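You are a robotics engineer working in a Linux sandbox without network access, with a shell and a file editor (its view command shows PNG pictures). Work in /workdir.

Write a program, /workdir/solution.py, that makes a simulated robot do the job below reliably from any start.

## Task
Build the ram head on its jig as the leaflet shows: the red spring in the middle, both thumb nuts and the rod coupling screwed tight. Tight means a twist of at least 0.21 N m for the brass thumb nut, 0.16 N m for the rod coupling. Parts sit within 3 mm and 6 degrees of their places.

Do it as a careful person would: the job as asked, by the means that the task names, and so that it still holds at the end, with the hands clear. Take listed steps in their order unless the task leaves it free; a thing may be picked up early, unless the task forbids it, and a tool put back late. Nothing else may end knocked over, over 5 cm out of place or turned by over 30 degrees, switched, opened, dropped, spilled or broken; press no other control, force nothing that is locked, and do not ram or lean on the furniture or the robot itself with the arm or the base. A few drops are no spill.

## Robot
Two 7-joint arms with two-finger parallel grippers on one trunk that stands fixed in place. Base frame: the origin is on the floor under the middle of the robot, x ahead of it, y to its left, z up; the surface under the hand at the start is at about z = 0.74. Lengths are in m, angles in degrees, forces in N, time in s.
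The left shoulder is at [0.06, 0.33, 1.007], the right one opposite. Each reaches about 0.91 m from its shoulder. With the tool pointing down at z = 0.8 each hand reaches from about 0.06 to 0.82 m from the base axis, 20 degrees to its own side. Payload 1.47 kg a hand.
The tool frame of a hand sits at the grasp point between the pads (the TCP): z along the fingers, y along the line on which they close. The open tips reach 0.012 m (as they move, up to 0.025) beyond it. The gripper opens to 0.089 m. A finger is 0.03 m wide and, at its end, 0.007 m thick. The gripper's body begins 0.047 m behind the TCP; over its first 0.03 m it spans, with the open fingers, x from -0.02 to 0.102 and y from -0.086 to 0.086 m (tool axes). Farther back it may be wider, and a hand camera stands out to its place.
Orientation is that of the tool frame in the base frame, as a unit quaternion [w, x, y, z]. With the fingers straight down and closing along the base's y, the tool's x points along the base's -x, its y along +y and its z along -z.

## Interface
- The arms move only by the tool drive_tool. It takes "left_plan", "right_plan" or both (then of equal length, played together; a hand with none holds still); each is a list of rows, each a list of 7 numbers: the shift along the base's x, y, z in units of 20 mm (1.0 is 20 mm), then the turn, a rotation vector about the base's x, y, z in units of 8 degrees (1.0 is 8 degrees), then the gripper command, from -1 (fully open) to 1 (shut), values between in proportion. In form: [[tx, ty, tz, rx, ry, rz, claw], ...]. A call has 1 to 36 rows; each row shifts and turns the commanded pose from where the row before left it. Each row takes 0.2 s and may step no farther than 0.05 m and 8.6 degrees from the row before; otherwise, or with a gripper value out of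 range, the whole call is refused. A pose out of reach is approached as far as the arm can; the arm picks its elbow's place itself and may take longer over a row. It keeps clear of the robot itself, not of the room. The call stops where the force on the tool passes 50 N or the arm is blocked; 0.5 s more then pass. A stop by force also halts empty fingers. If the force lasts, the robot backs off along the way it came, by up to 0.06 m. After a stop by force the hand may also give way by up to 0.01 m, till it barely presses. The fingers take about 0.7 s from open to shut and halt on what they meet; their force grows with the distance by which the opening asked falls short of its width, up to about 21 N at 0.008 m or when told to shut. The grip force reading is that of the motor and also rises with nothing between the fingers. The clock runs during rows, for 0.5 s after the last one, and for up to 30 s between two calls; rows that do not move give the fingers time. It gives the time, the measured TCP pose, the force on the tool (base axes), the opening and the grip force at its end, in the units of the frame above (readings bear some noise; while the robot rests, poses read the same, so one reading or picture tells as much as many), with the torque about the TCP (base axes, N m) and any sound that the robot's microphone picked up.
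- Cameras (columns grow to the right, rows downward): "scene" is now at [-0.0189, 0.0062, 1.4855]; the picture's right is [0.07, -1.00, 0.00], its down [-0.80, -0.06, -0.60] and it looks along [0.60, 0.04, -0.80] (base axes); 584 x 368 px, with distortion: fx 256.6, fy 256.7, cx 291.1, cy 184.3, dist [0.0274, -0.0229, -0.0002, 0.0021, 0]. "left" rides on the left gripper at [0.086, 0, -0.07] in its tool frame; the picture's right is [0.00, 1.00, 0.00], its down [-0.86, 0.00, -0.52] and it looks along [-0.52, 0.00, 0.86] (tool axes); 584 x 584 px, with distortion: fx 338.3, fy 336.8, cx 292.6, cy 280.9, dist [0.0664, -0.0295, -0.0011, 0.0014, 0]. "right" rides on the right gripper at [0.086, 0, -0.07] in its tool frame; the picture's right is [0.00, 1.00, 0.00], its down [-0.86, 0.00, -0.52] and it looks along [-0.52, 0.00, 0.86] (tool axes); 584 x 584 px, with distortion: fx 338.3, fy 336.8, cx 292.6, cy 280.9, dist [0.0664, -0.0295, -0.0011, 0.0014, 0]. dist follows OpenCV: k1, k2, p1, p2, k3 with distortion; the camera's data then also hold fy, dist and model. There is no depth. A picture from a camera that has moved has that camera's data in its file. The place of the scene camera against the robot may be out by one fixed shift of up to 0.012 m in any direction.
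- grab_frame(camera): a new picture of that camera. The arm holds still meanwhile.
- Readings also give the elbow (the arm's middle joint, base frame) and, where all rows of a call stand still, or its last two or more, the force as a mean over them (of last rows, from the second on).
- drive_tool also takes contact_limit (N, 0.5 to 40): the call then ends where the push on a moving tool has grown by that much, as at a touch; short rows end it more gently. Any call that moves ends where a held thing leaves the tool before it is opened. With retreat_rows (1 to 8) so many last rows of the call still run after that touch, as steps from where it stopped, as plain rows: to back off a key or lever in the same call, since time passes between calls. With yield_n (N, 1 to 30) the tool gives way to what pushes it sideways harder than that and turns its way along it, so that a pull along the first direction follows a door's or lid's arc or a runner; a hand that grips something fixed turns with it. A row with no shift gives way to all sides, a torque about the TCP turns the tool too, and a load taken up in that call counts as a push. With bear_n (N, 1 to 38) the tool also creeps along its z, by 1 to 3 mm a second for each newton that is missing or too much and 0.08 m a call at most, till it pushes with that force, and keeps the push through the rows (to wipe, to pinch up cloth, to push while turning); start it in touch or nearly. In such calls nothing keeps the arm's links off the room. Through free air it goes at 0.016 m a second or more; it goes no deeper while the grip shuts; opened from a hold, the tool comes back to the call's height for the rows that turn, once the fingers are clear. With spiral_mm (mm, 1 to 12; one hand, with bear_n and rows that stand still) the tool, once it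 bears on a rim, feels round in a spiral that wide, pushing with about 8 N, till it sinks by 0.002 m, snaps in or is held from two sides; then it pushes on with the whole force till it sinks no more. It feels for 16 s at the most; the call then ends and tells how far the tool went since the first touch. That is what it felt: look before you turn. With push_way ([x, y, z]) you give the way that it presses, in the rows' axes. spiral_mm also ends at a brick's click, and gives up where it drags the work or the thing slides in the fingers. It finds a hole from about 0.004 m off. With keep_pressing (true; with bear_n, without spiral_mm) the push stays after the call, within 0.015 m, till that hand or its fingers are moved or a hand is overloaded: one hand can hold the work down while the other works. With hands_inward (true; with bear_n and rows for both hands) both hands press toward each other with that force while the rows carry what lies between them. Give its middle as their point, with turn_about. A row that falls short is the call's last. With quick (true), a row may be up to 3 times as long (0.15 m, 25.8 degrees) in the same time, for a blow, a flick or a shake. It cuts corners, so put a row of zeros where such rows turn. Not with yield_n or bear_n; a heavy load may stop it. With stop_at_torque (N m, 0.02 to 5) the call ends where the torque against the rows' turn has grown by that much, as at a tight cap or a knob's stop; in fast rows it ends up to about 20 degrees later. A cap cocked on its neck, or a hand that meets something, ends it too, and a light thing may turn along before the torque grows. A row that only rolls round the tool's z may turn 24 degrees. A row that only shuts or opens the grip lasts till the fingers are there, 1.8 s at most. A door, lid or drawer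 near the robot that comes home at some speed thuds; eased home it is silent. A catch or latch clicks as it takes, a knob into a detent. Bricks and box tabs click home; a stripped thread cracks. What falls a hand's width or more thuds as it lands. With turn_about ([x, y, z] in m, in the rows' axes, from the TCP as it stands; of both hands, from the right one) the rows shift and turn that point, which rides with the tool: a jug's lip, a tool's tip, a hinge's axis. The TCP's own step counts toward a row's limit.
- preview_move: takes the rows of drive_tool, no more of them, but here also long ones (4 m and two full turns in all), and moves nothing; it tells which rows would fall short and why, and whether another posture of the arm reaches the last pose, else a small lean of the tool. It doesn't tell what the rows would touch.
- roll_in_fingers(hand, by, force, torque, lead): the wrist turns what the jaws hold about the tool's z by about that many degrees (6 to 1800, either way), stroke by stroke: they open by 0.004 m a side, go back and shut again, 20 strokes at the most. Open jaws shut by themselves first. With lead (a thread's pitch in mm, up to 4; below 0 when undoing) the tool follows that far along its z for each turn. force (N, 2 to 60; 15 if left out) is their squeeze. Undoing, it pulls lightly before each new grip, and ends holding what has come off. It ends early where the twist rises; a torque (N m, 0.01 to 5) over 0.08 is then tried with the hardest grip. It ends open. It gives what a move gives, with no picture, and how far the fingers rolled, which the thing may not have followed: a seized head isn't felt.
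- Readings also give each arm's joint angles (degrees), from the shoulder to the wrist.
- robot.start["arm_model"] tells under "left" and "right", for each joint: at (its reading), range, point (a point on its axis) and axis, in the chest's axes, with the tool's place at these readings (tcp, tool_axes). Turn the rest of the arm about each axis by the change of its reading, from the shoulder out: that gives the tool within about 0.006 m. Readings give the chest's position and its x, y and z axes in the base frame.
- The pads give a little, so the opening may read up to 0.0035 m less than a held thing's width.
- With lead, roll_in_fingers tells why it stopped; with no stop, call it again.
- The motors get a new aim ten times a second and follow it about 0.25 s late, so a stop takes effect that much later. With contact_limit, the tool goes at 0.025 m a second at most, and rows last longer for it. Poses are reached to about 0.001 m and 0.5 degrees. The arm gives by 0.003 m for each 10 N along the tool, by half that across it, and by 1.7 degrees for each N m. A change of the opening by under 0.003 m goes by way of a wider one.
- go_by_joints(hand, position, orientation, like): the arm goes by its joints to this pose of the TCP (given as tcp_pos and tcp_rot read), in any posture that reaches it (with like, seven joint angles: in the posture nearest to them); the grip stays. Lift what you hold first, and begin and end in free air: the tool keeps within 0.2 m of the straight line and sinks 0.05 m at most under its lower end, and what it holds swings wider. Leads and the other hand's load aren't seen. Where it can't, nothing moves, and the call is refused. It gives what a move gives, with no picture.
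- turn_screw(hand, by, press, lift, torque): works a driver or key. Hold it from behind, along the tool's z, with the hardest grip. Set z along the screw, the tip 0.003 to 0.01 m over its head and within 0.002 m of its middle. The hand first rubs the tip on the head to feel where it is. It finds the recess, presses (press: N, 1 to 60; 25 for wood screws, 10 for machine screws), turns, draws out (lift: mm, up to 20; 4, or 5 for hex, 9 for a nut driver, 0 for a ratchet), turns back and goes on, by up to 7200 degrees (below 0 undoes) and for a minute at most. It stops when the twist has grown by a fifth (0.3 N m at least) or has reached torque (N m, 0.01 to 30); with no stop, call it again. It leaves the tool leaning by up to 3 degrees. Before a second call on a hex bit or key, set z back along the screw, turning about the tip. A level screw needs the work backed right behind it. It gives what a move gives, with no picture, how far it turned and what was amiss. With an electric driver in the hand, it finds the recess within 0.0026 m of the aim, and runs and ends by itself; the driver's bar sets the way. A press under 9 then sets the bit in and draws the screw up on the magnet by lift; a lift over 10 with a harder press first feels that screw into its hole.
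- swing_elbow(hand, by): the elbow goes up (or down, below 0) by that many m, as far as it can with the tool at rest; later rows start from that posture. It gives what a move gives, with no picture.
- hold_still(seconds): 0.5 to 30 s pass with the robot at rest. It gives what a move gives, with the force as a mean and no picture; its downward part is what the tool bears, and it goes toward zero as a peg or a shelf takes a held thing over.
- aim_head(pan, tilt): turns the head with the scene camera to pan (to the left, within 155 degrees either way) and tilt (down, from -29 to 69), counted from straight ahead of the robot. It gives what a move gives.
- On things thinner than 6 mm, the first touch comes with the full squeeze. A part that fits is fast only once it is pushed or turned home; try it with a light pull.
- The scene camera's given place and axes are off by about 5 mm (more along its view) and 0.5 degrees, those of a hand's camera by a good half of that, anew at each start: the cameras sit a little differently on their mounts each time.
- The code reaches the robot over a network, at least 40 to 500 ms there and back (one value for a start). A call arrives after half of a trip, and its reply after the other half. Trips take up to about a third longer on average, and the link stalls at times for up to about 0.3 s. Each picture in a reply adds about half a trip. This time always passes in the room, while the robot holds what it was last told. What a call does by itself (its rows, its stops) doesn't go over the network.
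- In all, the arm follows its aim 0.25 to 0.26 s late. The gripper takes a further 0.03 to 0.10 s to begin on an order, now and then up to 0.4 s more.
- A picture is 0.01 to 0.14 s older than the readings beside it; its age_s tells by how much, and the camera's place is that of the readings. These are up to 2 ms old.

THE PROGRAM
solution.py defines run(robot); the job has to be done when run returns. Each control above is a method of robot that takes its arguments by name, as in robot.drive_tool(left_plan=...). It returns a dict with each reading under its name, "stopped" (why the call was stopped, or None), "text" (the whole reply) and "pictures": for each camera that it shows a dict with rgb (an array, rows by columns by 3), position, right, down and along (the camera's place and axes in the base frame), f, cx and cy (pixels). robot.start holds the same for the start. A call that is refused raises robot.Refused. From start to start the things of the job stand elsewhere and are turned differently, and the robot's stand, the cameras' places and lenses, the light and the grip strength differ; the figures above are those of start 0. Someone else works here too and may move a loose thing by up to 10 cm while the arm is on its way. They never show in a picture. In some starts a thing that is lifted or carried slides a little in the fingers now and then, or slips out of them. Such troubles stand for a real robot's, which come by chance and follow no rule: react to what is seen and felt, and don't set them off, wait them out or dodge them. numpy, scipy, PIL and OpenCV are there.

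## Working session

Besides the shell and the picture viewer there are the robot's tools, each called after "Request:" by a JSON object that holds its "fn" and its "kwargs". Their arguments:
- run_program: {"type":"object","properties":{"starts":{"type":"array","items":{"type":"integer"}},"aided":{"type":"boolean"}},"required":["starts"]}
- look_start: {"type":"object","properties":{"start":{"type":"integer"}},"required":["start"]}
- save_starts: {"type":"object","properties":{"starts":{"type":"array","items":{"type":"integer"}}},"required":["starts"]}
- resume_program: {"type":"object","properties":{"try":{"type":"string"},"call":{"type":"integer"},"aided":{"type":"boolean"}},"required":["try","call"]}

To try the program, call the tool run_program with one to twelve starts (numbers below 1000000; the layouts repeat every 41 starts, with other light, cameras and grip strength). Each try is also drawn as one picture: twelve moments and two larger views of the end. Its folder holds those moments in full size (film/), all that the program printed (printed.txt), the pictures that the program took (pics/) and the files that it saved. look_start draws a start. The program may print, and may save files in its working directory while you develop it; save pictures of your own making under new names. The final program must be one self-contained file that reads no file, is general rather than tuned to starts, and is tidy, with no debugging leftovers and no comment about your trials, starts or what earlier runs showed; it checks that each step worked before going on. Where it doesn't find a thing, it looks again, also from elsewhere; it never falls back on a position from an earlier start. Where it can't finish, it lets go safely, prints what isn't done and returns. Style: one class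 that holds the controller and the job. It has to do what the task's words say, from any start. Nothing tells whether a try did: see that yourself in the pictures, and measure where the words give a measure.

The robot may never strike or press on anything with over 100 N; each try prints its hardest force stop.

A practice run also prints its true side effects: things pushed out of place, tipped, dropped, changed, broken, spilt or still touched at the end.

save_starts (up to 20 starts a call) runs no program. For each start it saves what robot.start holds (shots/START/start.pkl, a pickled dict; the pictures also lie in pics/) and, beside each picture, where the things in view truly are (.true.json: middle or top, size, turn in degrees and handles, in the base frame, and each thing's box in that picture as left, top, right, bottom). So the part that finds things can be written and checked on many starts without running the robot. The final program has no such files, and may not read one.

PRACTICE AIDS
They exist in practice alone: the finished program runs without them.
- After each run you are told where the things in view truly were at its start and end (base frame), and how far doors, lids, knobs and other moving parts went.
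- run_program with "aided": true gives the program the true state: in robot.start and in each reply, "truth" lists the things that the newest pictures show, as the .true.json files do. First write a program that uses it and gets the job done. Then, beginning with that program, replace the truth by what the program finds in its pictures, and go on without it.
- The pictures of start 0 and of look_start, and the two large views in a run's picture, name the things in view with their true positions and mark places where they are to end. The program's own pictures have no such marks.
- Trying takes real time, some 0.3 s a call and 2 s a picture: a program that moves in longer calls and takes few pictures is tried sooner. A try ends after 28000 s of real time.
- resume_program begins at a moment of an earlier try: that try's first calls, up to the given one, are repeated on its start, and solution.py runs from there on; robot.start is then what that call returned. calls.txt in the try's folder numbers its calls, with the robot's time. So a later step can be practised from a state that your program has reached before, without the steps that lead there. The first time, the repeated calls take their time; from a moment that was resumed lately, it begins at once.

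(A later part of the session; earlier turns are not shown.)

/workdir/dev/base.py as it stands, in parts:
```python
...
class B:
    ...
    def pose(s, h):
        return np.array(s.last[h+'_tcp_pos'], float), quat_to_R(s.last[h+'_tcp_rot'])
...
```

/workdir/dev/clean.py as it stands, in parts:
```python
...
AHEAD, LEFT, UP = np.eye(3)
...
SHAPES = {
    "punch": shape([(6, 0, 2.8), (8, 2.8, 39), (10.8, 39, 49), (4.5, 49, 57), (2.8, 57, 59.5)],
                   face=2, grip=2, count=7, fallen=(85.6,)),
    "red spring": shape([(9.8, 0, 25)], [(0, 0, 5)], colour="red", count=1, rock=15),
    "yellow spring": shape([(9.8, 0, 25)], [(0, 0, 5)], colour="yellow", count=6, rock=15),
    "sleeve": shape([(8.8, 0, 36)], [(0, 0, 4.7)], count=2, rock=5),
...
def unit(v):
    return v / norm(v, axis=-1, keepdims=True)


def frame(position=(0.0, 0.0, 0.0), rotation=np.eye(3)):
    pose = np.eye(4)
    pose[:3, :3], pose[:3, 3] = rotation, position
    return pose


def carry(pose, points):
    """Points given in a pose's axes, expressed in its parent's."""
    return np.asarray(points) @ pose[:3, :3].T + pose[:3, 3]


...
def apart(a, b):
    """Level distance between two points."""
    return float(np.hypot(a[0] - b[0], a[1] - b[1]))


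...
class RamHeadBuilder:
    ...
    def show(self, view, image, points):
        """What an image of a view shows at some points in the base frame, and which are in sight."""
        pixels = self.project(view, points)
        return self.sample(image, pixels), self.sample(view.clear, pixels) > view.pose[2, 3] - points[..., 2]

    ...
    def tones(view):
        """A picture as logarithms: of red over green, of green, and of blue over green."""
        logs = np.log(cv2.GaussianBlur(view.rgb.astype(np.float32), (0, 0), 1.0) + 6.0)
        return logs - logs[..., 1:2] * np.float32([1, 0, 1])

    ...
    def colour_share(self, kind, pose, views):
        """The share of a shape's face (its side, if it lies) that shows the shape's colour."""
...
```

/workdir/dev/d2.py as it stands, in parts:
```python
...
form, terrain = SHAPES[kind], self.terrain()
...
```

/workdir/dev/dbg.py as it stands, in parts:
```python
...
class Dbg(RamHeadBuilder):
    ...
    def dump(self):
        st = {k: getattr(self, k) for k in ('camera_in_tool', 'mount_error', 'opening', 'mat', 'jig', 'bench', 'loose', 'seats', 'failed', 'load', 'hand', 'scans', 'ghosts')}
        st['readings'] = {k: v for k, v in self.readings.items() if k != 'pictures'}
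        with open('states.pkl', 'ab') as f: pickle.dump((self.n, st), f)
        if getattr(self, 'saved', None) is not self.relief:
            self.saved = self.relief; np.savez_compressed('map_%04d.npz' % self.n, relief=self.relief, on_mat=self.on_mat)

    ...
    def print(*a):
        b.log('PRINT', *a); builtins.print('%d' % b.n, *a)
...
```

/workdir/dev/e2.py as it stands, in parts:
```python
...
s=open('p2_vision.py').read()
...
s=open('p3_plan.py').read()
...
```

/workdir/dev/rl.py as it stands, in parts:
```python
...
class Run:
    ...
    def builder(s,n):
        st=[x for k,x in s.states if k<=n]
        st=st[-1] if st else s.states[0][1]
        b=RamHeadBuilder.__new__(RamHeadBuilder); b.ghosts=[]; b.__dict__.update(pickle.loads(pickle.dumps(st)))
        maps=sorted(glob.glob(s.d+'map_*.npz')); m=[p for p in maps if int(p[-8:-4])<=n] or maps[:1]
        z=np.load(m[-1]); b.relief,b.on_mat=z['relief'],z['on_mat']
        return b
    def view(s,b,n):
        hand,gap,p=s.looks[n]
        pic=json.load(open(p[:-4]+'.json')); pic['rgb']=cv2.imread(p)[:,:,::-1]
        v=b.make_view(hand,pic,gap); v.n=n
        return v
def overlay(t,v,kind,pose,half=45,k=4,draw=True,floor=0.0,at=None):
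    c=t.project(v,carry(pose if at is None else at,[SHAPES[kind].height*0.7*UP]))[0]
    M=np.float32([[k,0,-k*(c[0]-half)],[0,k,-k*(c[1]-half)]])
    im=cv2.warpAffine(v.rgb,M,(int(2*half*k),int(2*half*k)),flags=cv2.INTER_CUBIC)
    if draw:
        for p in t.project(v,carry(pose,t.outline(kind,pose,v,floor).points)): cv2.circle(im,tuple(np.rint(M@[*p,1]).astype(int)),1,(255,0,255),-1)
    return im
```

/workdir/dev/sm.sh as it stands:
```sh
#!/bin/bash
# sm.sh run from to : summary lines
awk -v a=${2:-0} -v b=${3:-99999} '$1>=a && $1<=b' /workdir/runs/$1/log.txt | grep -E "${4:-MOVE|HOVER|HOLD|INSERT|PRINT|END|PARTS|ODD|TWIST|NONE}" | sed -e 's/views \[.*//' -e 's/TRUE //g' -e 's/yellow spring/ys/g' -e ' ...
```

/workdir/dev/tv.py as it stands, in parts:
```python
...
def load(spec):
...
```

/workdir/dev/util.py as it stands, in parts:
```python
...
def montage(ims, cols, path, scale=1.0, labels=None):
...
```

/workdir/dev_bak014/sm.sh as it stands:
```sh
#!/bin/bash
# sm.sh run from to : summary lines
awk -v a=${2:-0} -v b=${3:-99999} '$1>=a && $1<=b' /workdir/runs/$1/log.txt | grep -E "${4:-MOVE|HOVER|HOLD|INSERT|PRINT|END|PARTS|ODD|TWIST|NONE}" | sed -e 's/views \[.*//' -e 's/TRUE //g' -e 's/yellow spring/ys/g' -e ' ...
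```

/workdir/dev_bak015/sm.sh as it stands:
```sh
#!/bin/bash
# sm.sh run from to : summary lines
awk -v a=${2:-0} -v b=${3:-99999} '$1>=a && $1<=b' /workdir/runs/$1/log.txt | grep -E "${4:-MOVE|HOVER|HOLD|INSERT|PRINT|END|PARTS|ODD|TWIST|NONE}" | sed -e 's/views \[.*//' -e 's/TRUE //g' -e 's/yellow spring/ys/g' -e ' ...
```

Request:
{"fn": "run_program", "kwargs": {"starts": [82,83,86,87,92,94,95,98,99,101], "aided": true}}

```text
start 82: the program ran to its end; ended at 2592 s after 1014 calls; force stops 0; side effects: none; picture: runs/017_start82/film.png
truly, at the start (base frame, m): ram punch middle [0.378, 0.167, 0.77], turned 39.0 degrees; red spring middle [0.48, -0.247, 0.752], turned -73.0 degrees; ram punch middle [0.76, 0.34, 0.77], turned -134.0 degrees; yellow spring middle [0.419, -0.34, 0.752], turned -77.0 degrees; ram punch middle [0.35, 0.077, 0.77], turned -73.0 degrees; yellow spring middle [0.62, -0.168, 0.752], turned -89.0 degrees; ram punch middle [0.573, -0.152, 0.77], turned -156.0 degrees; yellow spring middle [0.501, -0.153, 0.752], turned -85.0 degrees; ram punch middle [0.45, 0.39, 0.77], turned -47.0 degrees; yellow spring middle [0.492, -0.323, 0.752], turned -111.0 degrees; ram punch middle [0.488, -0.004, 0.77], turned 3.0 degrees; yellow spring middle [0.489, -0.098, 0.752], turned -97.0 degrees; ram punch middle [0.65, 0.424, 0.77], turned -135.0 degrees; yellow spring middle [0.562, -0.273, 0.752], turned 54.0 degrees; ram back plate middle [0.732, 0.213, 0.76], turned -179.0 degrees; spacer sleeve middle [0.553, -0.44, 0.758], turned -83.0 degrees
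truly, at the end (base frame, m): ram back plate middle [0.611, -0.03, 0.848], turned 90.0 degrees; spacer sleeve middle [0.611, -0.092, 0.81], turned -20.0 degrees; brass thumb nut middle [0.61, 0.032, 0.843], turned 122.0 degrees; brass thumb nut middle [0.61, -0.092, 0.843], turned -91.0 degrees; rod coupling middle [0.611, -0.03, 0.874], turned 153.0 degrees
222 Setback: the part slipped out of the fingers
279 Setback: the fingers met something beside the yellow spring
368 Setback: the fingers met something beside the yellow spring
435 Setback: the fingers met something beside the yellow spring
525 Setback: the fingers met something beside the yellow spring
592 Setback: the fingers met something beside the yellow spring
644 Setback: the fingers met something beside the yellow spring
781 Setback: a part is not seen on its seat
1014 The ram head is built.

start 83: the program ran to its end; ended at 2579 s after 999 calls; force stops 0; side effects: none; picture: runs/017_start83/film.png
truly, at the start (base frame, m): ram punch middle [0.477, 0.328, 0.77], turned 142.0 degrees; red spring middle [0.417, -0.285, 0.752], turned -110.0 degrees; ram punch middle [0.341, 0.132, 0.77], turned -116.0 degrees; yellow spring middle [0.585, -0.423, 0.752], turned -105.0 degrees; ram punch middle [0.489, -0.141, 0.77], turned -62.0 degrees; yellow spring middle [0.741, -0.097, 0.752], turned -11.0 degrees; ram punch middle [0.586, 0.394, 0.77], turned -141.0 degrees; yellow spring middle [0.451, -0.213, 0.752], turned -67.0 degrees; ram punch middle [0.434, 0.169, 0.77], turned -128.0 degrees; yellow spring middle [0.577, -0.351, 0.752], turned -66.0 degrees; ram punch middle [0.751, -0.038, 0.77], turned 167.0 degrees; yellow spring middle [0.394, -0.128, 0.752], turned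 -69.0 degrees; ram punch middle [0.384, -0.073, 0.77], turned -160.0 degrees; yellow spring middle [0.397, -0.236, 0.752], turned -77.0 degrees; ram back plate middle [0.719, 0.192, 0.76], turned -101.0 degrees; spacer sleeve middle [0.633, -0.362, 0.758], turned -60.0 degrees
truly, at the end (base frame, m): ram back plate middle [0.611, -0.079, 0.848], turned -90.0 degrees; brass thumb nut middle [0.61, -0.142, 0.842], turned 101.0 degrees; brass thumb nut middle [0.61, -0.018, 0.842], turned -70.0 degrees; rod coupling middle [0.611, -0.079, 0.874], turned 116.0 degrees
72 Setback: the part slipped out of the fingers
138 Setback: the part slipped out of the fingers
325 Setback: the part slipped out of the fingers
415 Setback: the part slipped out of the fingers
673 Setback: the part slipped out of the fingers
807 Setback: the part slipped out of the fingers
922 Setback: the part slipped out of the fingers
999 The ram head is built.

start 86: the program ran to its end; ended at 1849 s after 748 calls; force stops 0; side effects: none; picture: runs/017_start86/film.png
truly, at the start (base frame, m): ram punch middle [0.542, -0.034, 0.77], turned -157.0 degrees; red spring middle [0.466, -0.32, 0.752], turned -91.0 degrees; ram punch middle [0.495, -0.163, 0.77], turned 66.0 degrees; yellow spring middle [0.534, -0.383, 0.752], turned 176.0 degrees; ram punch middle [0.742, 0.133, 0.77], turned 157.0 degrees; yellow spring middle [0.519, -0.206, 0.752], turned -65.0 degrees; ram punch middle [0.712, 0.055, 0.77], turned -87.0 degrees; yellow spring middle [0.566, -0.195, 0.752], turned -55.0 degrees; ram punch middle [0.438, 0.178, 0.77], turned 140.0 degrees; yellow spring middle [0.613, -0.334, 0.752], turned -120.0 degrees; ram punch middle [0.809, 0.068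, 0.77], turned -26.0 degrees; yellow spring middle [0.45, -0.128, 0.752], turned -55.0 degrees; ram punch middle [0.799, -0.036, 0.77], turned 143.0 degrees; yellow spring middle [0.674, -0.331, 0.752], turned -107.0 degrees; ram back plate middle [0.87, 0.239, 0.76], turned -88.0 degrees; spacer sleeve middle [0.524, -0.337, 0.758], turned 159.0 degrees
truly, at the end (base frame, m): yellow spring middle [0.56, 0.044, 0.75], turned -169.0 degrees; ram back plate middle [0.66, -0.079, 0.848], turned -90.0 degrees; brass thumb nut middle [0.66, -0.142, 0.842], turned -24.0 degrees; brass thumb nut middle [0.66, -0.018, 0.842], turned -152.0 degrees; rod coupling middle [0.66, -0.079, 0.874], turned -166.0 degrees
220 Setback: the fingers did not shut on the yellow spring
312 Setback: the part slipped out of the fingers
430 Setback: a part is not seen on its seat
526 Setback: a part is not seen on its seat
670 Setback: the part slipped out of the fingers
748 The ram head is built.

start 87: the program ran to its end; ended at 1408 s after 515 calls; force stops 0; side effects: none; picture: runs/017_start87/film.png
truly, at the start (base frame, m): ram punch middle [0.813, 0.381, 0.77], turned -166.0 degrees; red spring middle [0.439, -0.153, 0.752], turned -5.0 degrees; ram punch middle [0.604, 0.203, 0.77], turned 23.0 degrees; yellow spring middle [0.543, -0.201, 0.752], turned -59.0 degrees; ram punch middle [0.525, 0.11, 0.77], turned 36.0 degrees; yellow spring middle [0.662, -0.082, 0.752], turned -119.0 degrees; ram punch middle [0.467, 0.05, 0.77], turned 39.0 degrees; yellow spring middle [0.563, -0.049, 0.752], turned -59.0 degrees; ram punch middle [0.543, 0.225, 0.774], turned -52.0 degrees; yellow spring middle [0.788, -0.122, 0.752], turned 170.0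 degrees; ram punch middle [0.636, 0.547, 0.77], turned 86.0 degrees; yellow spring middle [0.612, -0.125, 0.752], turned -58.0 degrees; ram punch middle [0.499, 0.325, 0.77], turned 105.0 degrees; yellow spring middle [0.667, -0.163, 0.752], turned -89.0 degrees; ram back plate middle [0.75, 0.237, 0.76], turned -139.0 degrees; spacer sleeve middle [0.487, 0.168, 0.758], turned 56.0 degrees
truly, at the end (base frame, m): ram back plate middle [0.66, 0.071, 0.848], turned -90.0 degrees; brass thumb nut middle [0.66, 0.132, 0.842], turned -78.0 degrees; brass thumb nut middle [0.66, 0.008, 0.842], turned -142.0 degrees; rod coupling middle [0.66, 0.071, 0.874], turned -60.0 degrees
515 The ram head is built.

start 92: the program did not end by itself; ended at 536 s after 235 calls; force stops 0; side effects: none; picture: runs/017_start92/film.png
truly, at the start (base frame, m): ram punch middle [0.69, 0.3, 0.77], turned -73.0 degrees; red spring middle [0.614, -0.288, 0.752], turned -117.0 degrees; ram punch middle [0.625, 0.208, 0.77], turned 38.0 degrees; yellow spring middle [0.396, -0.246, 0.752], turned -108.0 degrees; ram punch middle [0.772, 0.11, 0.77], turned -35.0 degrees; yellow spring middle [0.671, -0.156, 0.752], turned -81.0 degrees; ram punch middle [0.462, -0.029, 0.77], turned 59.0 degrees; yellow spring middle [0.574, -0.179, 0.752], turned -84.0 degrees; ram punch middle [0.472, 0.108, 0.77], turned -30.0 degrees; yellow spring middle [0.681, -0.115, 0.752], turned -103.0 degrees; ram punch middle [0.509, 0.001, 0.77], turned 144.0 degrees; yellow spring middle [0.406, -0.095, 0.752], turned 23.0 degrees; ram punch middle [0.737, 0.034, 0.77], turned -85.0 degrees; yellow spring middle [0.465, -0.196, 0.752], turned -71.0 degrees; ram back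 plate middle [0.805, 0.336, 0.76], turned 88.0 degrees; spacer sleeve middle [0.46, 0.029, 0.758], turned -174.0 degrees
truly, at the end (base frame, m): ram punch middle [0.589, 0.056, 0.783], turned -49.0 degrees; red spring middle [0.614, -0.288, 0.752], turned -117.0 degrees; ram punch middle [0.63, 0.056, 0.783], turned 14.0 degrees; yellow spring middle [0.396, -0.246, 0.752], turned -108.0 degrees; ram punch middle [0.772, 0.11, 0.77], turned -35.0 degrees; yellow spring middle [0.671, -0.156, 0.752], turned -81.0 degrees; ram punch middle [0.61, 0.02, 0.783], turned 55.0 degrees; yellow spring middle [0.574, -0.179, 0.752], turned -84.0 degrees; ram punch middle [0.652, 0.02, 0.783], turned -91.0 degrees; yellow spring middle [0.681, -0.115, 0.752], turned -103.0 degrees; ram punch middle [0.622, -0.009, 0.802], turned 81.0 degrees; yellow spring middle [0.406, -0.095, 0.752], turned 23.0 degrees; ram punch middle [0.737, 0.034, 0.77], turned -85.0 degrees; yellow spring middle [0.465, -0.196, 0.752], turned -71.0 degrees; ram back plate middle [0.805, 0.336, 0.76], turned 88.0 degrees; spacer sleeve middle [0.46, 0.029, 0.758], turned -174.0 degrees
149 Setback: the part slipped out of the fingers

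start 94: the program ran to its end; ended at 1480 s after 556 calls; force stops 0; side effects: none; picture: runs/017_start94/film.png
truly, at the start (base frame, m): ram punch middle [0.413, 0.18, 0.77], turned 154.0 degrees; red spring middle [0.387, -0.337, 0.752], turned -122.0 degrees; ram punch middle [0.465, 0.152, 0.77], turned -137.0 degrees; yellow spring middle [0.526, -0.503, 0.752], turned -78.0 degrees; ram punch middle [0.597, -0.003, 0.77], turned 163.0 degrees; yellow spring middle [0.457, -0.176, 0.752], turned -74.0 degrees; ram punch middle [0.505, -0.082, 0.77], turned 81.0 degrees; yellow spring middle [0.689, -0.314, 0.752], turned -104.0 degrees; ram punch middle [0.775, -0.007, 0.77], turned 16.0 degrees; yellow spring middle [0.618, -0.449, 0.752], turned -103.0 degrees; ram punch middle [0.496, 0.292, 0.77], turned -174.0 degrees; yellow spring middle [0.399, -0.185, 0.752], turned -121.0 degrees; ram punch middle [0.448, -0.088, 0.77], turned -98.0 degrees; yellow spring middle [0.58, -0.27, 0.752], turned -86.0 degrees; ram back plate middle [0.69, 0.181, 0.76], turned -4.0 degrees; spacer sleeve middle [0.772, -0.115, 0.758], turned -10.0 degrees
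truly, at the end (base frame, m): ram back plate middle [0.61, -0.131, 0.848], turned -90.0 degrees; brass thumb nut middle [0.61, -0.068, 0.842], turned 103.0 degrees; brass thumb nut middle [0.61, -0.192, 0.842], turned -122.0 degrees; rod coupling middle [0.61, -0.131, 0.874], turned 163.0 degrees
377 Setback: the fingers did not shut on the back plate
556 The ram head is built.

start 95: the program ran to its end; ended at 2191 s after 830 calls; force stops 0; side effects: none; picture: runs/017_start95/film.png
truly, at the start (base frame, m): ram punch middle [0.353, 0.033, 0.77], turned 76.0 degrees; red spring middle [0.473, -0.399, 0.752], turned -56.0 degrees; ram punch middle [0.75, -0.008, 0.77], turned -155.0 degrees; yellow spring middle [0.472, -0.491, 0.752], turned -119.0 degrees; ram punch middle [0.66, -0.015, 0.77], turned -122.0 degrees; yellow spring middle [0.59, -0.276, 0.752], turned -6.0 degrees; ram punch middle [0.398, 0.056, 0.77], turned -121.0 degrees; yellow spring middle [0.524, -0.248, 0.752], turned -107.0 degrees; ram punch middle [0.55, 0.281, 0.77], turned 86.0 degrees; yellow spring middle [0.655, -0.314, 0.752], turned -84.0 degrees; ram punch middle [0.482, -0.025, 0.77], turned -85.0 degrees; yellow spring middle [0.552, -0.297, 0.752], turned -82.0 degrees; ram punch middle [0.347, 0.116, 0.77], turned -91.0 degrees; yellow spring middle [0.605, -0.345, 0.752], turned -110.0 degrees; ram back plate middle [0.736, 0.167, 0.76], turned 177.0 degrees; spacer sleeve middle [0.42, -0.241, 0.758], turned -50.0 degrees
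truly, at the end (base frame, m): ram back plate middle [0.61, -0.129, 0.848], turned 90.0 degrees; spacer sleeve middle [0.611, -0.192, 0.81], turned -91.0 degrees; brass thumb nut middle [0.61, -0.068, 0.843], turned -65.0 degrees; brass thumb nut middle [0.61, -0.192, 0.843], turned 167.0 degrees; rod coupling middle [0.61, -0.129, 0.874], turned 130.0 degrees
128 Setback: the part slipped out of the fingers
251 Setback: the part slipped out of the fingers
371 Setback: the fingers did not shut on the yellow spring
462 Setback: the part slipped out of the fingers
561 Setback: a part is not seen on its seat
830 The ram head is built.

start 98: the program ran to its end; ended at 1398 s after 501 calls; force stops 0; side effects: none; picture: runs/017_start98/film.png
truly, at the start (base frame, m): ram punch middle [0.43, 0.313, 0.77], turned 121.0 degrees; red spring middle [0.642, -0.273, 0.752], turned 49.0 degrees; ram punch middle [0.754, 0.439, 0.77], turned 83.0 degrees; yellow spring middle [0.551, -0.326, 0.752], turned 23.0 degrees; ram punch middle [0.564, 0.497, 0.77], turned 163.0 degrees; yellow spring middle [0.581, -0.048, 0.752], turned -115.0 degrees; ram punch middle [0.703, 0.432, 0.77], turned 33.0 degrees; yellow spring middle [0.725, -0.178, 0.752], turned -55.0 degrees; ram punch middle [0.694, 0.377, 0.77], turned 173.0 degrees; yellow spring middle [0.535, -0.194, 0.752], turned -42.0 degrees; ram punch middle [0.61, 0.482, 0.77], turned -40.0 degrees; yellow spring middle [0.458, -0.031, 0.752], turned -114.0 degrees; ram punch middle [0.528, 0.094, 0.77], turned 22.0 degrees; yellow spring middle [0.614, -0.114, 0.752], turned -105.0 degrees; ram back plate middle [0.721, 0.24, 0.76], turned -68.0 degrees; spacer sleeve middle [0.445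, 0.018, 0.758], turned -41.0 degrees
truly, at the end (base frame, m): ram back plate middle [0.66, 0.071, 0.848], turned -90.0 degrees; brass thumb nut middle [0.66, 0.132, 0.843], turned 79.0 degrees; brass thumb nut middle [0.66, 0.008, 0.843], turned 49.0 degrees; rod coupling middle [0.66, 0.071, 0.874], turned 145.0 degrees
501 The ram head is built.

start 99: the program ran to its end; ended at 1443 s after 548 calls; force stops 0; side effects: none; picture: runs/017_start99/film.png
truly, at the start (base frame, m): ram punch middle [0.428, -0.031, 0.77], turned -157.0 degrees; red spring middle [0.459, -0.506, 0.752], turned -173.0 degrees; ram punch middle [0.541, -0.138, 0.77], turned 137.0 degrees; yellow spring middle [0.621, -0.496, 0.752], turned 51.0 degrees; ram punch middle [0.786, -0.05, 0.77], turned 155.0 degrees; yellow spring middle [0.6, -0.247, 0.752], turned -105.0 degrees; ram punch middle [0.69, 0.026, 0.77], turned 148.0 degrees; yellow spring middle [0.553, -0.282, 0.752], turned -96.0 degrees; ram punch middle [0.66, 0.361, 0.77], turned -96.0 degrees; yellow spring middle [0.492, -0.329, 0.752], turned -84.0 degrees; ram punch middle [0.542, 0.015, 0.77], turned 74.0 degrees; yellow spring middle [0.555, -0.184, 0.752], turned -86.0 degrees; ram punch middle [0.634, 0.056, 0.77], turned -136.0 degrees; yellow spring middle [0.513, -0.259, 0.752], turned 102.0 degrees; ram back plate middle [0.769, 0.246, 0.76], turned 89.0 degrees; spacer sleeve middle [0.729, -0.218, 0.758], turned -122.0 degrees
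truly, at the end (base frame, m): ram back plate middle [0.66, -0.08, 0.848], turned 90.0 degrees; brass thumb nut middle [0.66, -0.142, 0.842], turned -138.0 degrees; brass thumb nut middle [0.66, -0.018, 0.842], turned -72.0 degrees; rod coupling middle [0.66, -0.08, 0.874], turned 26.0 degrees
242 Setback: the fingers did not shut on the yellow spring
548 The ram head is built.

start 101: the program ran to its end; ended at 1304 s after 497 calls; force stops 0; side effects: none; picture: runs/017_start101/film.png
truly, at the start (base frame, m): ram punch middle [0.365, 0.133, 0.77], turned -165.0 degrees; red spring middle [0.644, -0.307, 0.752], turned -89.0 degrees; ram punch middle [0.613, -0.182, 0.77], turned -40.0 degrees; yellow spring middle [0.565, -0.394, 0.752], turned 156.0 degrees; ram punch middle [0.42, 0.192, 0.77], turned 83.0 degrees; yellow spring middle [0.656, -0.246, 0.752], turned -125.0 degrees; ram punch middle [0.741, -0.026, 0.77], turned -15.0 degrees; yellow spring middle [0.549, -0.26, 0.752], turned -110.0 degrees; ram punch middle [0.589, 0.361, 0.77], turned -8.0 degrees; yellow spring middle [0.544, -0.299, 0.752], turned -95.0 degrees; ram punch middle [0.702, 0.052, 0.77], turned -149.0 degrees; yellow spring middle [0.403, -0.144, 0.752], turned -65.0 degrees; ram punch middle [0.468, 0.054, 0.77], turned -180.0 degrees; yellow spring middle [0.46, -0.242, 0.752], turned -83.0 degrees; ram back plate middle [0.694, 0.185, 0.76], turned -88.0 degrees; spacer sleeve middle [0.79, 0.046, 0.758], turned 20.0 degrees
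truly, at the end (base frame, m): ram back plate middle [0.61, -0.029, 0.848], turned -90.0 degrees; spacer sleeve middle [0.61, 0.032, 0.81], turned -41.0 degrees; brass thumb nut middle [0.61, 0.032, 0.842], turned 139.0 degrees; brass thumb nut middle [0.61, -0.092, 0.842], turned -90.0 degrees; rod coupling middle [0.61, -0.029, 0.874], turned 50.0 degrees
497 The ram head is built.
```

```bash
cd /workdir/dev; tail -5 ../runs/017_start92/log.txt | cut -c1-200; tail -5 ../runs/017_start92/printed.txt; ls ../runs/017_start92; tail -3 ../runs/017_start92/calls.txt | cut -c1-200; ./sm.sh 017_start92 130 240 "MOVE|HOVER|HOLD|INSERT|PRINT|ODD|HUNT|cands"; echo; ./sm.sh 017_start86 200 640 "MOVE|HOLD|INSERT|PRINT|ODD|HUNT|cands|NONE|PARTS" | cut -c1-170
```

```text
 229  525.5   look left gap 0.0886
 230  530.0     . drive left 12  [0.4848 0.2864 0.8604] [173.9  12.2   0. ]  gap 0.0886 F [1.1, 0.7, -0.6] J [-29, -6, 36, 146, 8, 27, -6] E [0.08 0.31 1.3 ]  
 232  531.2   look left gap 0.0886
 233  534.8     . drive left 12  [0.4686 0.2892 0.8788] [93.7 -0.3  0.2]  gap 0.0886 F [0.0, -0.8, 0.3] J [-23, -5, 29, 137, 2, 47, -82] E [0.09 0.32 1.3 ]  
 235  536.0   look left gap 0.0886
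149 Setback: the part slipped out of the fingers
calls.txt
film
film.png
log.txt
map_0064.npz
notes.pkl
pics
printed.txt
solution.py
states.pkl
233 534.8 s drive_tool
234 536.0 s hold_still
235 536.2 s grab_frame
 133 263.3 HOLD punch score 0.23/0.23 d [ 0.2 0. -0.3] a 0.5 prior punch err [-1.1 -0.4 -0.6] tilt 1
 137 270.9 INSERT punch True calls 4 rest [-0.1 0.1 0.9]
 141 275.3 MOVE punch #4 left SEAT cost 0.0 from [0.509 0.001 0.797] yaw 200 tilt 0 to [0.568 0.02 0.819] yaw 210 tilt 0 across 0 depth 12.0 (0s, real 670)
 144 278.8 HOVER punch score 0.94 col 1.00 shift [0.1 0.4 0. ] punch err [ 0. 0. -0.2] tilt 0
 149 287.6 PRINT Setback: the part slipped out of the fingers
 206 405.5 HUNT punch [ 0.905 -0.221 0.749] r 0.030 
 215 434.5 HUNT punch [0.61 0.02 0.802] r 0.120 
 226 489.2 HUNT punch [0.805 0.336 0.74 ] r 0.100 

 204 363.2 HOLD rs score 0.55/0.56 d [-0.3 -0. 0.2] a -1.4 prior rs err [-0.5 0.3 1.3] tilt 1
 208 368.5 INSERT rs True calls 4 rest [0.9 0.4 0.1]
 212 371.9 MOVE ys #8 right SEAT cost 0.0 from [ 0.613 -0.334 0.773] yaw -180 tilt 0 to [ 0.701 -0.08 0.835] yaw -160 tilt 0 across 0 depth 5.0 (2s, real 803)
 220 386.6 PRINT Setback: the fingers did not shut on the ys
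 222 387.7 SEEN rs score 0.00 col 0.00 d [0. 0. 0.] NONE rs err [-1.4 -0.9 1.2] tilt 0
 264 441.6 PARTS 67s jig [ 0.6596 -0.0799 0.7407] yaw -0.02 missing {} 
 264 441.6 MOVE ys #8 right SEAT cost 0.6 from [ 0.45 -0.128 0.773] yaw -150 tilt 0 to [ 0.701 -0.08 0.835] yaw -100 tilt 0 across 0 depth 5.0 (27s, real 980)
 276 494.3 HOLD ys score 0.53/0.54 d [-0.4 -0. 0.5] a -1.3 prior ys err [ 0.6 -0.6 1.1] tilt 0
 280 499.4 INSERT ys True calls 4 rest [-0.6 0.4 0.1]
 284 502.9 MOVE ys #9 right SEAT cost 0.1 from [ 0.591 -0.275 0.775] yaw -110 tilt 0 to [ 0.68 -0.044 0.837] yaw -50 tilt 0 across 0 depth 3.5 (2s, real 1035)
 295 519.6 HOLD ys score 0.63/0.63 d [ 0.2 -0. 0.8] a -1.4 prior ys err [ 0.4 -0.5 0.9] tilt 0
 299 524.8 INSERT ys True calls 4 rest [ 0.9 0.2 -0.2]
 303 528.3 MOVE ys #10 right SEAT cost 0.2 from [ 0.518 -0.206 0.773] yaw -60 tilt 0 to [ 0.639 -0.044 0.835] yaw -150 tilt 0 across 0 depth 5.0 (1s, real 1065)
 312 543.7 PRINT Setback: the part slipped out of the fingers
 354 614.0 SEEN ys score 0.00 col 0.00 d [0. 0. 0.] NONE punch err [-0.1 -0.9 32.2] tilt 0
 354 614.0 SEEN ys score 0.00 col 0.00 d [0. 0. 0.] NONE punch err [-0.9 0.1 32.2] tilt 0
 354 614.0 SEEN ys score 0.00 col 0.00 d [0. 0. 0.] NONE punch err [-1.2 0.2 32.2] tilt 0
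 354 614.0 SEEN ys score 0.00 col 0.00 d [0. 0. 0.] NONE punch err [-0.7 -0.8 32.2] tilt 0
 357 619.7 SEEN ys score 0.05 col 0.56 d [ 0.4 0.7 -2.4] NONE punch err [-0.1 -0.9 32.2] tilt 0
 357 619.7 SEEN ys score -0.00 col 0.88 d [-0. -0.2 1. ] NONE punch err [-0.9 0.1 32.2] tilt 0
 357 619.7 SEEN ys score 0.09 col 0.62 d [ 0.5 -0. 0. ] NONE punch err [-1.2 0.2 32.2] tilt 0
 357 619.7 SEEN ys score 0.11 col 0.00 d [ 0.2 -0.4 3.4] NONE punch err [-0.7 -0.8 32.2] tilt 0
 360 635.6 SEEN ys score 0.66 col 0.31 d [-1.1 -0.6 -2.8] NONE punch err [-0.1 -0.9 32.2] tilt 0
 360 635.6 SEEN ys score 0.10 col 0.12 d [ 1.2 1.2 -4. ] NONE punch err [-1.2 0.2 32.2] tilt 0
 360 635.6 SEEN ys score 0.10 col 0.00 d [-1.2 1.2 -4. ] NONE punch err [-0.7 -0.8 32.2] tilt 0
 363 640.4 SEEN ys score -0.01 col 0.00 d [-1.2 -1.2 -4. ] NONE punch err [-0.1 -0.9 32.2] tilt 0
 363 640.4 SEEN ys score 0.23 col 0.00 d [-1.2 1.2 -3. ] NONE punch err [-1.2 0.2 32.2] tilt 0
 363 640.4 SEEN ys score -0.02 col 0.00 d [-0.1 -0.1 -0.5] NONE punch err [-0.7 -0.8 32.2] tilt 0
 363 640.4 ODDys [0.56, 0.044, 0.75] tilt 90
 363 640.4 PARTS 171s jig [ 0.6596 -0.0799 0.7407] yaw -0.02 missing {} 
 363 640.4 MOVE ys #10 right SEAT cost 0.8 from [ 0.533 -0.383 0.776] yaw -180 tilt 1 to [ 0.639 -0.044 0.838] yaw -100 tilt 1 across 0 depth 2.0 (10s, real 1322)
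 375 674.0 HOLD ys score 0.56/0.57 d [-0.4 0. 0.1] a -1.4 prior ys err [ 0. -0.8 -0.5] tilt 0
 379 679.1 INSERT ys True calls 4 rest [ 0.4 0.3 -0.9]
 383 682.5 MOVE ys #12 right SEAT cost 0.2 from [ 0.566 -0.195 0.773] yaw -110 tilt 0 to [ 0.639 -0.116 0.835] yaw -30 tilt 0 across 0 depth 5.0 (1s, real 1363)
 394 699.0 HOLD ys score 0.57/0.56 d [ 0.1 -0. 0.4] a -1.5 prior ys err [-0.1 -0.3 -0.1] tilt 0
 398 704.0 INSERT ys True calls 4 rest [ 0.1 0.5 -0.3]
 402 707.3 MOVE ys #13 right SEAT cost 0.3 from [ 0.673 -0.331 0.773] yaw -50 tilt 0 to [ 0.68 -0.116 0.835] yaw -150 tilt 0 across 0 depth 5.0 (1s, real 1395)
 413 726.4 HOLD ys score 0.52/0.54 d [-0.7 0. -0.3] a -1.0 prior ys err [0.7 0.1 0.8] tilt 0
 417 733.4 INSERT ys True calls 4 rest [0.5 0.5 0.2]
 421 738.1 SEEN ys score 0.05 col 0.00 d [ 0.4 -0.1 -4.2] NONE punch err [-0.9 0.1 32.2] tilt 0
 424 744.1 SEEN ys score -0.03 col 0.00 d [ 0.1 0. -0.1] NONE punch err [-0.9 0.1 32.2] tilt 0
 427 749.8 SEEN ys score 0.51 col 0.00 d [ 0.3 -1.4 -1.7] NONE punch err [-0.9 0.1 32.2] tilt 0
 430 755.3 SEEN ys score 0.15 col 0.00 d [-1.2 0.6 -4. ] NONE punch err [-0.9 0.1 32.2] tilt 0
 430 755.3 PRINT Setback: a part is not seen on its seat
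 472 840.7 SEEN ys score 0.00 col 0.00 d [0. 0. 0.] NONE punch err [-0.9 0.1 32.2] tilt 0
 475 846.6 SEEN ys score -0.04 col 0.88 d [-0.1 -0.1 0.5] NONE punch err [-0.9 0.1 32.2] tilt 0
 478 852.1 ODDys [0.56, 0.044, 0.75] tilt 90
 478 852.1 PARTS 50s jig [ 0.6596 -0.0799 0.7407] yaw -0.02 missing {} 
 478 852.1 MOVE sleeve #14 right SEAT cost 1.7 from [ 0.519 -0.337 0.784] yaw -180 tilt 0 to [ 0.66 -0.147 0.836] yaw -90 tilt 0 across 5 depth 0.0 (28s, real 1740)
 490 908.7 HOLD sleeve score 0.52/0.52 d [-0.2 0. 0.7] a 0.1 prior spacer sleeve err [ 0.2 -0.3 0.6] tilt 1
 494 916.0 INSERT sleeve True calls 4 rest [0.6 0.4 1.5]
 498 920.5 MOVE sleeve #15 right SEAT cost 0.9 from [ 0.66 -0.29 0.784] yaw -110 tilt 0 to [ 0.66 -0.018 0.836] yaw -140 tilt 0 across 0 depth 0.0 (5s, real 1813)
 509 944.9 HOLD sleeve score 0.56/0.56 d [-0.6 0. 0.3] a -0.3 prior ys err [19.3 25.3 75.2] tilt 0
 513 952.4 INSERT sleeve True calls 4 rest [-0.1 -0.3 -0. ]
 517 956.8 SEEN ys score 0.00 col 0.00 d [0. 0. 0.] NONE punch err [-0.9 0.1 32.2] tilt 0
 520 962.4 SEEN ys score -0.03 col 0.00 d [-0. -0. -0.2] NONE punch err [-0.9 0.1 32.2] tilt 0
 523 967.7 SEEN ys score 0.53 col 0.00 d [ 0.6 -1.6 -1.6] NONE punch err [-0.9 0.1 32.2] tilt 0
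 526 972.9 SEEN ys score 0.15 col 0.00 d [-0.3 0.5 -2.3] NONE punch err [-0.9 0.1 32.2] tilt 0
 526 972.9 PRINT Setback: a part is not seen on its seat
 568 1051.6 SEEN ys score 0.00 col 0.00 d [0. 0. 0.] NONE punch err [-0.9 0.1 32.2] tilt 0
 571 1058.6 SEEN ys score -0.04 col 0.81 d [ 0. 0. -0.2] NONE punch err [-0.9 0.1 32.2] tilt 0
 574 1064.1 ODDys [0.56, 0.044, 0.75] tilt 90
 574 1064.1 PARTS 46s jig [ 0.6596 -0.0799 0.7407] yaw -0.02 missing {} 
 574 1064.1 MOVE back plate #16 left SEAT cost 2.6 from [0.863 0.239 0.781] yaw 172 tilt 30 to [ 0.653 -0.079 0.869] yaw 170 tilt 30 across -5 depth 2.0 (1s, real 2022)
 584 1085.1 HOLD back plate score 0.48/0.48 d [-0.7 0. -0. ] a 0.3 prior back plate err [1.2 0.4 0.5] tilt 0
 588 1091.0 INSERT back plate True calls 4 rest [ 0.2 0.3 -0.1]
 592 1095.2 MOVE thumb nut #17 right SEAT cost 0.7 from [ 0.712 -0.257 0.769] yaw -170 tilt 0 to [ 0.66 -0.142 0.864] yaw -160 tilt 0 across 0 depth 6.5 (1s, real 2068)
 604 1120.2 HOLD thumb nut score 0.68/0.67 d [-0.3 0. -0.1] a 1.4 prior back plate err [ -0.2 -63.1 33.5] tilt 0
 608 1125.7 INSERT thumb nut True calls 4 rest [0.1 0.1 6.9]
 627 1316.1 MOVE thumb nut #18 right SEAT cost 0.9 from [ 0.786 -0.325 0.772] yaw -140 tilt 7 to [ 0.659 -0.02 0.867] yaw -110 tilt 7 across 0 depth 3.5 (0s, real 2392)
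 639 1339.3 HOLD thumb nut score 0.58/0.61 d [-0.5 0. 0.6] a 1.8 prior back plate err [-0.5 62.1 32.4] tilt 0
```

```bash
cd /workdir/dev; cat /sys/fs/cgroup/memory.events /sys/fs/cgroup/memory.max /sys/fs/cgroup/memory.peak 2>/dev/null; dmesg 2>/dev/null | tail -5; free -m; awk '($1==360||$1==478||$1==574) && /SEEN/' ../runs/017_start86/log.txt | cut -c1-120; grep -E "HUNT|cands" ../runs/017_start92/log.txt | cut -c1-200; cat > d7.py <<'E'
from rl import *
r=Run('017_start86'); b=r.builder(303)
ims=[]
for nt in r.notes:
    if nt['tag']=='seat' and nt['n'] in (357,360,363,478,574,427) and apart(nt['seat'][:3,3],[0.618,-0.08])<0.005:
        v=r.view(b,nt['n']); ims+= [overlay(b,v,nt['kind'],nt['pose'],half=90,k=2.5,floor=nt['seat'][2,3]+0.013)]; print(nt['n'],round(nt['score'],2),((nt['pose']-nt['seat'])[:3,3]*1000).round(1), b.colour_share(nt['kind'],nt['pose'],[v]))
montage(ims,3,'/tmp/m.png')
E
python3 d7.py
```

```text
               total        used        free      shared  buff/cache   available
Mem:            3984         344        3593          13         273        3640
Swap:              0           0           0
 360  635.6   SEEN yellow spring score 0.66 col 0.31 d [-1.1 -0.6 -2.8] NONE TRUE ram punch err [-0.1 -0.9 32.2] tilt 0
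 360  635.6   SEEN yellow spring score 0.57 col 0.62 d [ 1.3  1.5 -2.7]  TRUE ram punch err [-0.9  0.1 32.2] tilt 0
 360  635.6   SEEN yellow spring score 0.10 col 0.12 d [ 1.2  1.2 -4. ] NONE TRUE ram punch err [-1.2  0.2 32.2] tilt 0
 360  635.6   SEEN yellow spring score 0.10 col 0.00 d [-1.2  1.2 -4. ] NONE TRUE ram punch err [-0.7 -0.8 32.2] tilt 0
 478  852.1   SEEN yellow spring score 0.57 col 0.81 d [ 1.4  1.3 -2.6]  TRUE ram punch err [-0.9  0.1 32.2] tilt 0
 574 1064.1   SEEN yellow spring score 0.55 col 0.75 d [ 1.3  1.3 -2.3]  TRUE ram punch err [-0.9  0.1 32.2] tilt 0
 206  405.5    HUNT punch [ 0.905 -0.221  0.749] r 0.030 views [203, 206, 200] 26s [(0.17, 17), (0.17, 36), (0.15, 11), (0.14, 18)]
 215  434.5    HUNT punch [0.61  0.02  0.802] r 0.120 views [212, 215, 209] 198s [(0.56, 82), (0.56, 86), (0.52, 86), (0.34, 54)]
 226  489.2    HUNT punch [0.805 0.336 0.74 ] r 0.100 views [223, 226, 220] 246s [(0.23, 36), (0.22, 18), (0.22, 18), (0.21, 18)]
357 -0.0 [-0.  -0.2  1. ] 0.875
360 0.57 [ 1.3  1.5 -2.7] 0.625
427 0.51 [ 0.3 -1.4 -1.7] 0.0
478 0.57 [ 1.4  1.3 -2.6] 0.8125
574 0.55 [ 1.3  1.3 -2.3] 0.75
```

View /tmp/m.png

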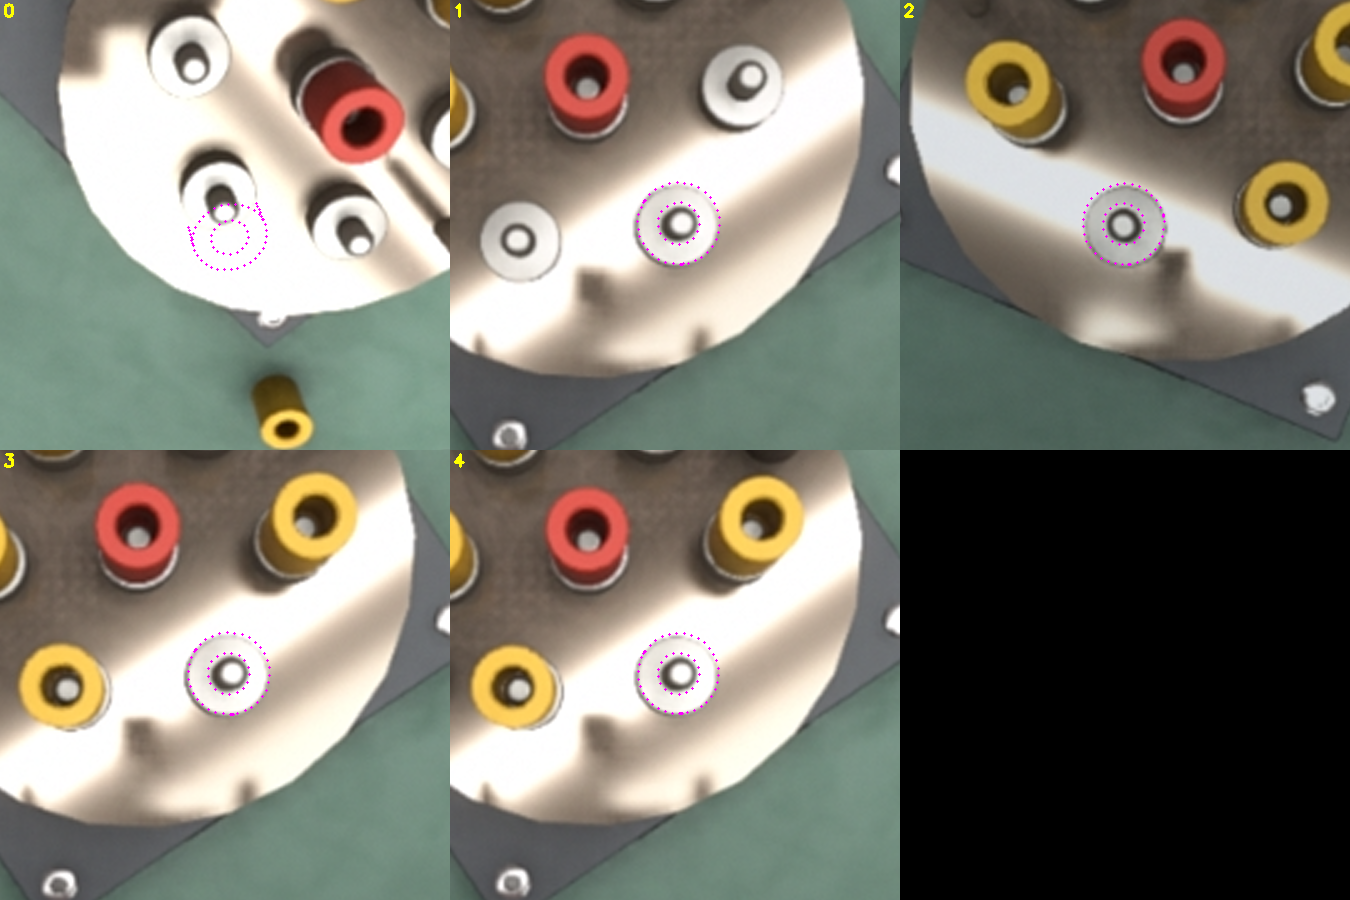

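```bash
cd /workdir/dev; cat > s1.py <<'E'
"""seat-check statistics"""
from rl import *
import os
rows=[]
for d in sorted(glob.glob('/workdir/runs/01[57]_start*'))[int(sys.argv[1])::2]:
    r=Run(os.path.basename(d)); cache={}
    for nt in r.notes:
        if nt['tag']!='seat': continue
        b=cache.get('b') if cache.get('n')==nt['n'] else None
        if b is None: b=r.builder(nt['n']); cache.update(b=b,n=nt['n'],v=r.view(b,nt['n']))
        v=cache['v']; kind=nt['kind']; form=SHAPES[kind]
        c=carry(nt['seat'],form.height/2*UP)
        name={'punch':'punch','red spring':'red spring','yellow spring':'yellow spring','sleeve':'sleeve','back plate':'plate','thumb nut':'nut','coupling':'coupling'}[kind]
        near=[a for a in nt['truth'] if name in a['name'] and apart(a['centre'],c)<0.004 and abs(a['centre'][2]-c[2])<0.012]
        top=carry(nt['seat'],form.face[2]*UP); ray=unit(v.pose[:3,3]-top)
        angle=np.linspace(0,2*np.pi,16,endpoint=False); pts=carry(nt['pose'],np.c_[0.77*form.face[0]*np.c_[np.cos(angle),np.sin(angle)],np.full(16,form.face[2])])
        rgb,vis=b.show(v,v.rgb,pts); tone=b.show(v,b.tones(v)-b.mat[v.hand],pts)[0]
        rows.append(dict(run=os.path.basename(d),n=nt['n'],kind=kind,true=bool(near),score=nt['score'],col=b.colour_share(kind,nt['pose'],[v]),d=(nt['pose']-nt['seat'])[:3,3]*1000,off=np.degrees(np.arccos(ray[2])),rgb=rgb,vis=vis,tone=tone,seat=nt['seat'][:3,3]))
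pickle.dump(rows,open('/tmp/seat%s.pkl'%sys.argv[1],'wb'))
E
python3 s1.py 0 & python3 s1.py 1; wait; cat > s2.py <<'E'
import pickle,numpy as np
np.set_printoptions(suppress=True,precision=2,linewidth=200)
R=pickle.load(open('/tmp/seat0.pkl','rb'))+pickle.load(open('/tmp/seat1.pkl','rb'))
for kind in ('punch','red spring','yellow spring','sleeve','back plate','thumb nut','coupling'):
    for true in (True,False):
        S=[r for r in R if r['kind']==kind and r['true']==true and r['score']!=0]
        if not S: continue
        sc=np.array([r['score'] for r in S]); col=np.array([r['col'] for r in S]); off=np.array([r['off'] for r in S])
        gl=np.array([((r['rgb'][:,:2].min(1)>235)&r['vis']).mean() for r in S])
        print(kind,true,len(S),'pos',int(((sc>0.3)&(col>0.4)).sum()),'score',np.percentile(sc,[0,2,10,50,90,98,100]),'col',np.percentile(col,[0,2,10,50,100]),'off<12',int((off<12).sum()),'glare>.3',int((gl>0.3).sum()))
for r in R:
    if r['kind'] in('yellow spring','thumb nut') and ((r['rgb'][:,:2].min(1)>235)&r['vis']).mean()>0.3 and r['score']>0.3:
        print(r['run'][-7:],r['n'],r['kind'][:5],r['true'],'%.2f off %.0f'%(r['score'],r['off']),np.median(r['rgb'],0),np.median(r['tone'],0))
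E
python3 s2.py | head -70
```

```text
punch True 104 pos 104 score [0.55 0.55 0.59 0.66 0.71 0.72 0.79] col [1. 1. 1. 1. 1.] off<12 1 glare>.3 5
punch False 411 pos 0 score [-0.02  0.02  0.04  0.09  0.14  0.19  0.25] col [0.   0.2  0.25 0.31 1.  ] off<12 42 glare>.3 22
red spring True 61 pos 61 score [0.64 0.71 0.73 0.78 0.83 0.85 0.87] col [1. 1. 1. 1. 1.] off<12 6 glare>.3 0
red spring False 3 pos 0 score [0.04 0.04 0.05 0.08 0.2  0.22 0.23] col [0. 0. 0. 0. 0.] off<12 0 glare>.3 1
yellow spring True 283 pos 283 score [0.52 0.71 0.76 0.82 0.86 0.88 0.89] col [1. 1. 1. 1. 1.] off<12 15 glare>.3 1
yellow spring False 100 pos 12 score [-0.05 -0.04 -0.03  0.11  0.57  0.67  0.68] col [0. 0. 0. 0. 1.] off<12 20 glare>.3 34
sleeve True 14 pos 12 score [0.2  0.22 0.3  0.35 0.41 0.42 0.42] col [1. 1. 1. 1. 1.] off<12 1 glare>.3 0
sleeve False 15 pos 12 score [0.24 0.24 0.26 0.33 0.42 0.48 0.49] col [1. 1. 1. 1. 1.] off<12 1 glare>.3 0
back plate True 12 pos 12 score [0.57 0.58 0.6  0.63 0.65 0.66 0.67] col [1. 1. 1. 1. 1.] off<12 1 glare>.3 2
back plate False 3 pos 0 score [0.08 0.08 0.08 0.09 0.12 0.12 0.12] col [0.25 0.26 0.28 0.38 0.44] off<12 1 glare>.3 0
thumb nut True 1 pos 1 score [0.55 0.55 0.55 0.55 0.55 0.55 0.55] col [1. 1. 1. 1. 1.] off<12 0 glare>.3 0
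thumb nut False 47 pos 47 score [0.49 0.51 0.54 0.59 0.7  0.73 0.73] col [1. 1. 1. 1. 1.] off<12 1 glare>.3 5
coupling False 30 pos 24 score [0.   0.01 0.04 0.51 0.6  0.65 0.67] col [1. 1. 1. 1. 1.] off<12 0 glare>.3 5
start83 913 thumb False 0.53 off 35 [254.  219.5 102.5] [ 0.33  0.49 -0.58]
start98 372 yello True 0.75 off 15 [255.  235.  123.5] [ 0.34  0.53 -0.51]
start98 428 thumb False 0.73 off 35 [255. 253. 135.] [ 0.28  0.42 -0.51]
start98 447 thumb False 0.60 off 8 [244.5 213.  100. ] [ 0.41  0.24 -0.63]
start82 270 yello False 0.54 off 5 [254.  254.  251.5] [0.21 0.62 0.14]
start82 288 yello False 0.64 off 5 [253.5 253.  240.5] [0.21 0.61 0.1 ]
start82 426 yello False 0.67 off 5 [253.  252.  237.5] [0.21 0.6  0.1 ]
start82 444 yello False 0.64 off 5 [254.  253.5 240. ] [0.21 0.61 0.1 ]
start82 583 yello False 0.66 off 5 [247.5 245.5 233. ] [0.22 0.58 0.1 ]
start82 601 yello False 0.68 off 5 [236.5 234.5 222. ] [0.22 0.53 0.1 ]
start82 702 yello False 0.68 off 6 [249.5 247.5 233. ] [0.22 0.58 0.1 ]
start82 730 yello False 0.66 off 5 [254.  253.  240.5] [0.21 0.6  0.1 ]
start82 828 yello False 0.66 off 6 [236.  233.5 220.5] [0.22 0.53 0.1 ]
start82 966 thumb False 0.51 off 36 [255.  244.5 139. ] [ 0.24  0.57 -0.39]
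start86 360 yello False 0.66 off 6 [225.5 221.  213.5] [0.23 0.49 0.08]
start86 360 yello False 0.57 off 8 [239.5 236.  229.5] [0.23 0.55 0.08]
start86 478 yello False 0.57 off 8 [252.5 248.5 242. ] [0.23 0.6  0.09]
start86 574 yello False 0.55 off 7 [249.  245.  237.5] [0.22 0.59 0.08]
start95 510 yello False 0.50 off 9 [241.5 234.  221. ] [0.22 0.65 0.09]
start99 474 thumb False 0.72 off 36 [254. 223. 105.] [ 0.36  0.5  -0.58]
```

```bash
cd /workdir/dev; cat > s3.py <<'E'
from rl import *
R=pickle.load(open('/tmp/seat0.pkl','rb'))+pickle.load(open('/tmp/seat1.pkl','rb'))
ims=[]
S=[x for x in R if x['kind']=='sleeve' and x['score']!=0]
S.sort(key=lambda x:x['score'])
for x in S[:12]+S[-3:]:
    r=Run(x['run']); b=r.builder(x['n']); v=r.view(b,x['n'])
    pose=frame(x['seat']+x['d']/1000)
    im=overlay(b,v,'sleeve',pose,half=50,k=3,floor=x['seat'][2]+0.024)
    cv2.putText(im,'%.2f off%.0f'%(x['score'],x['off']),(40,20),0,0.7,(255,255,0),2); ims.append(im)
montage(ims,5,'/tmp/m.png')
E
python3 s3.py; grep -l "FORCED DROP sleeve" ../runs/01*/log.txt
```

```text
../runs/014_start1/log.txt
../runs/014_start18/log.txt
../runs/014_start5/log.txt
../runs/014_start8/log.txt
../runs/015_start56/log.txt
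```

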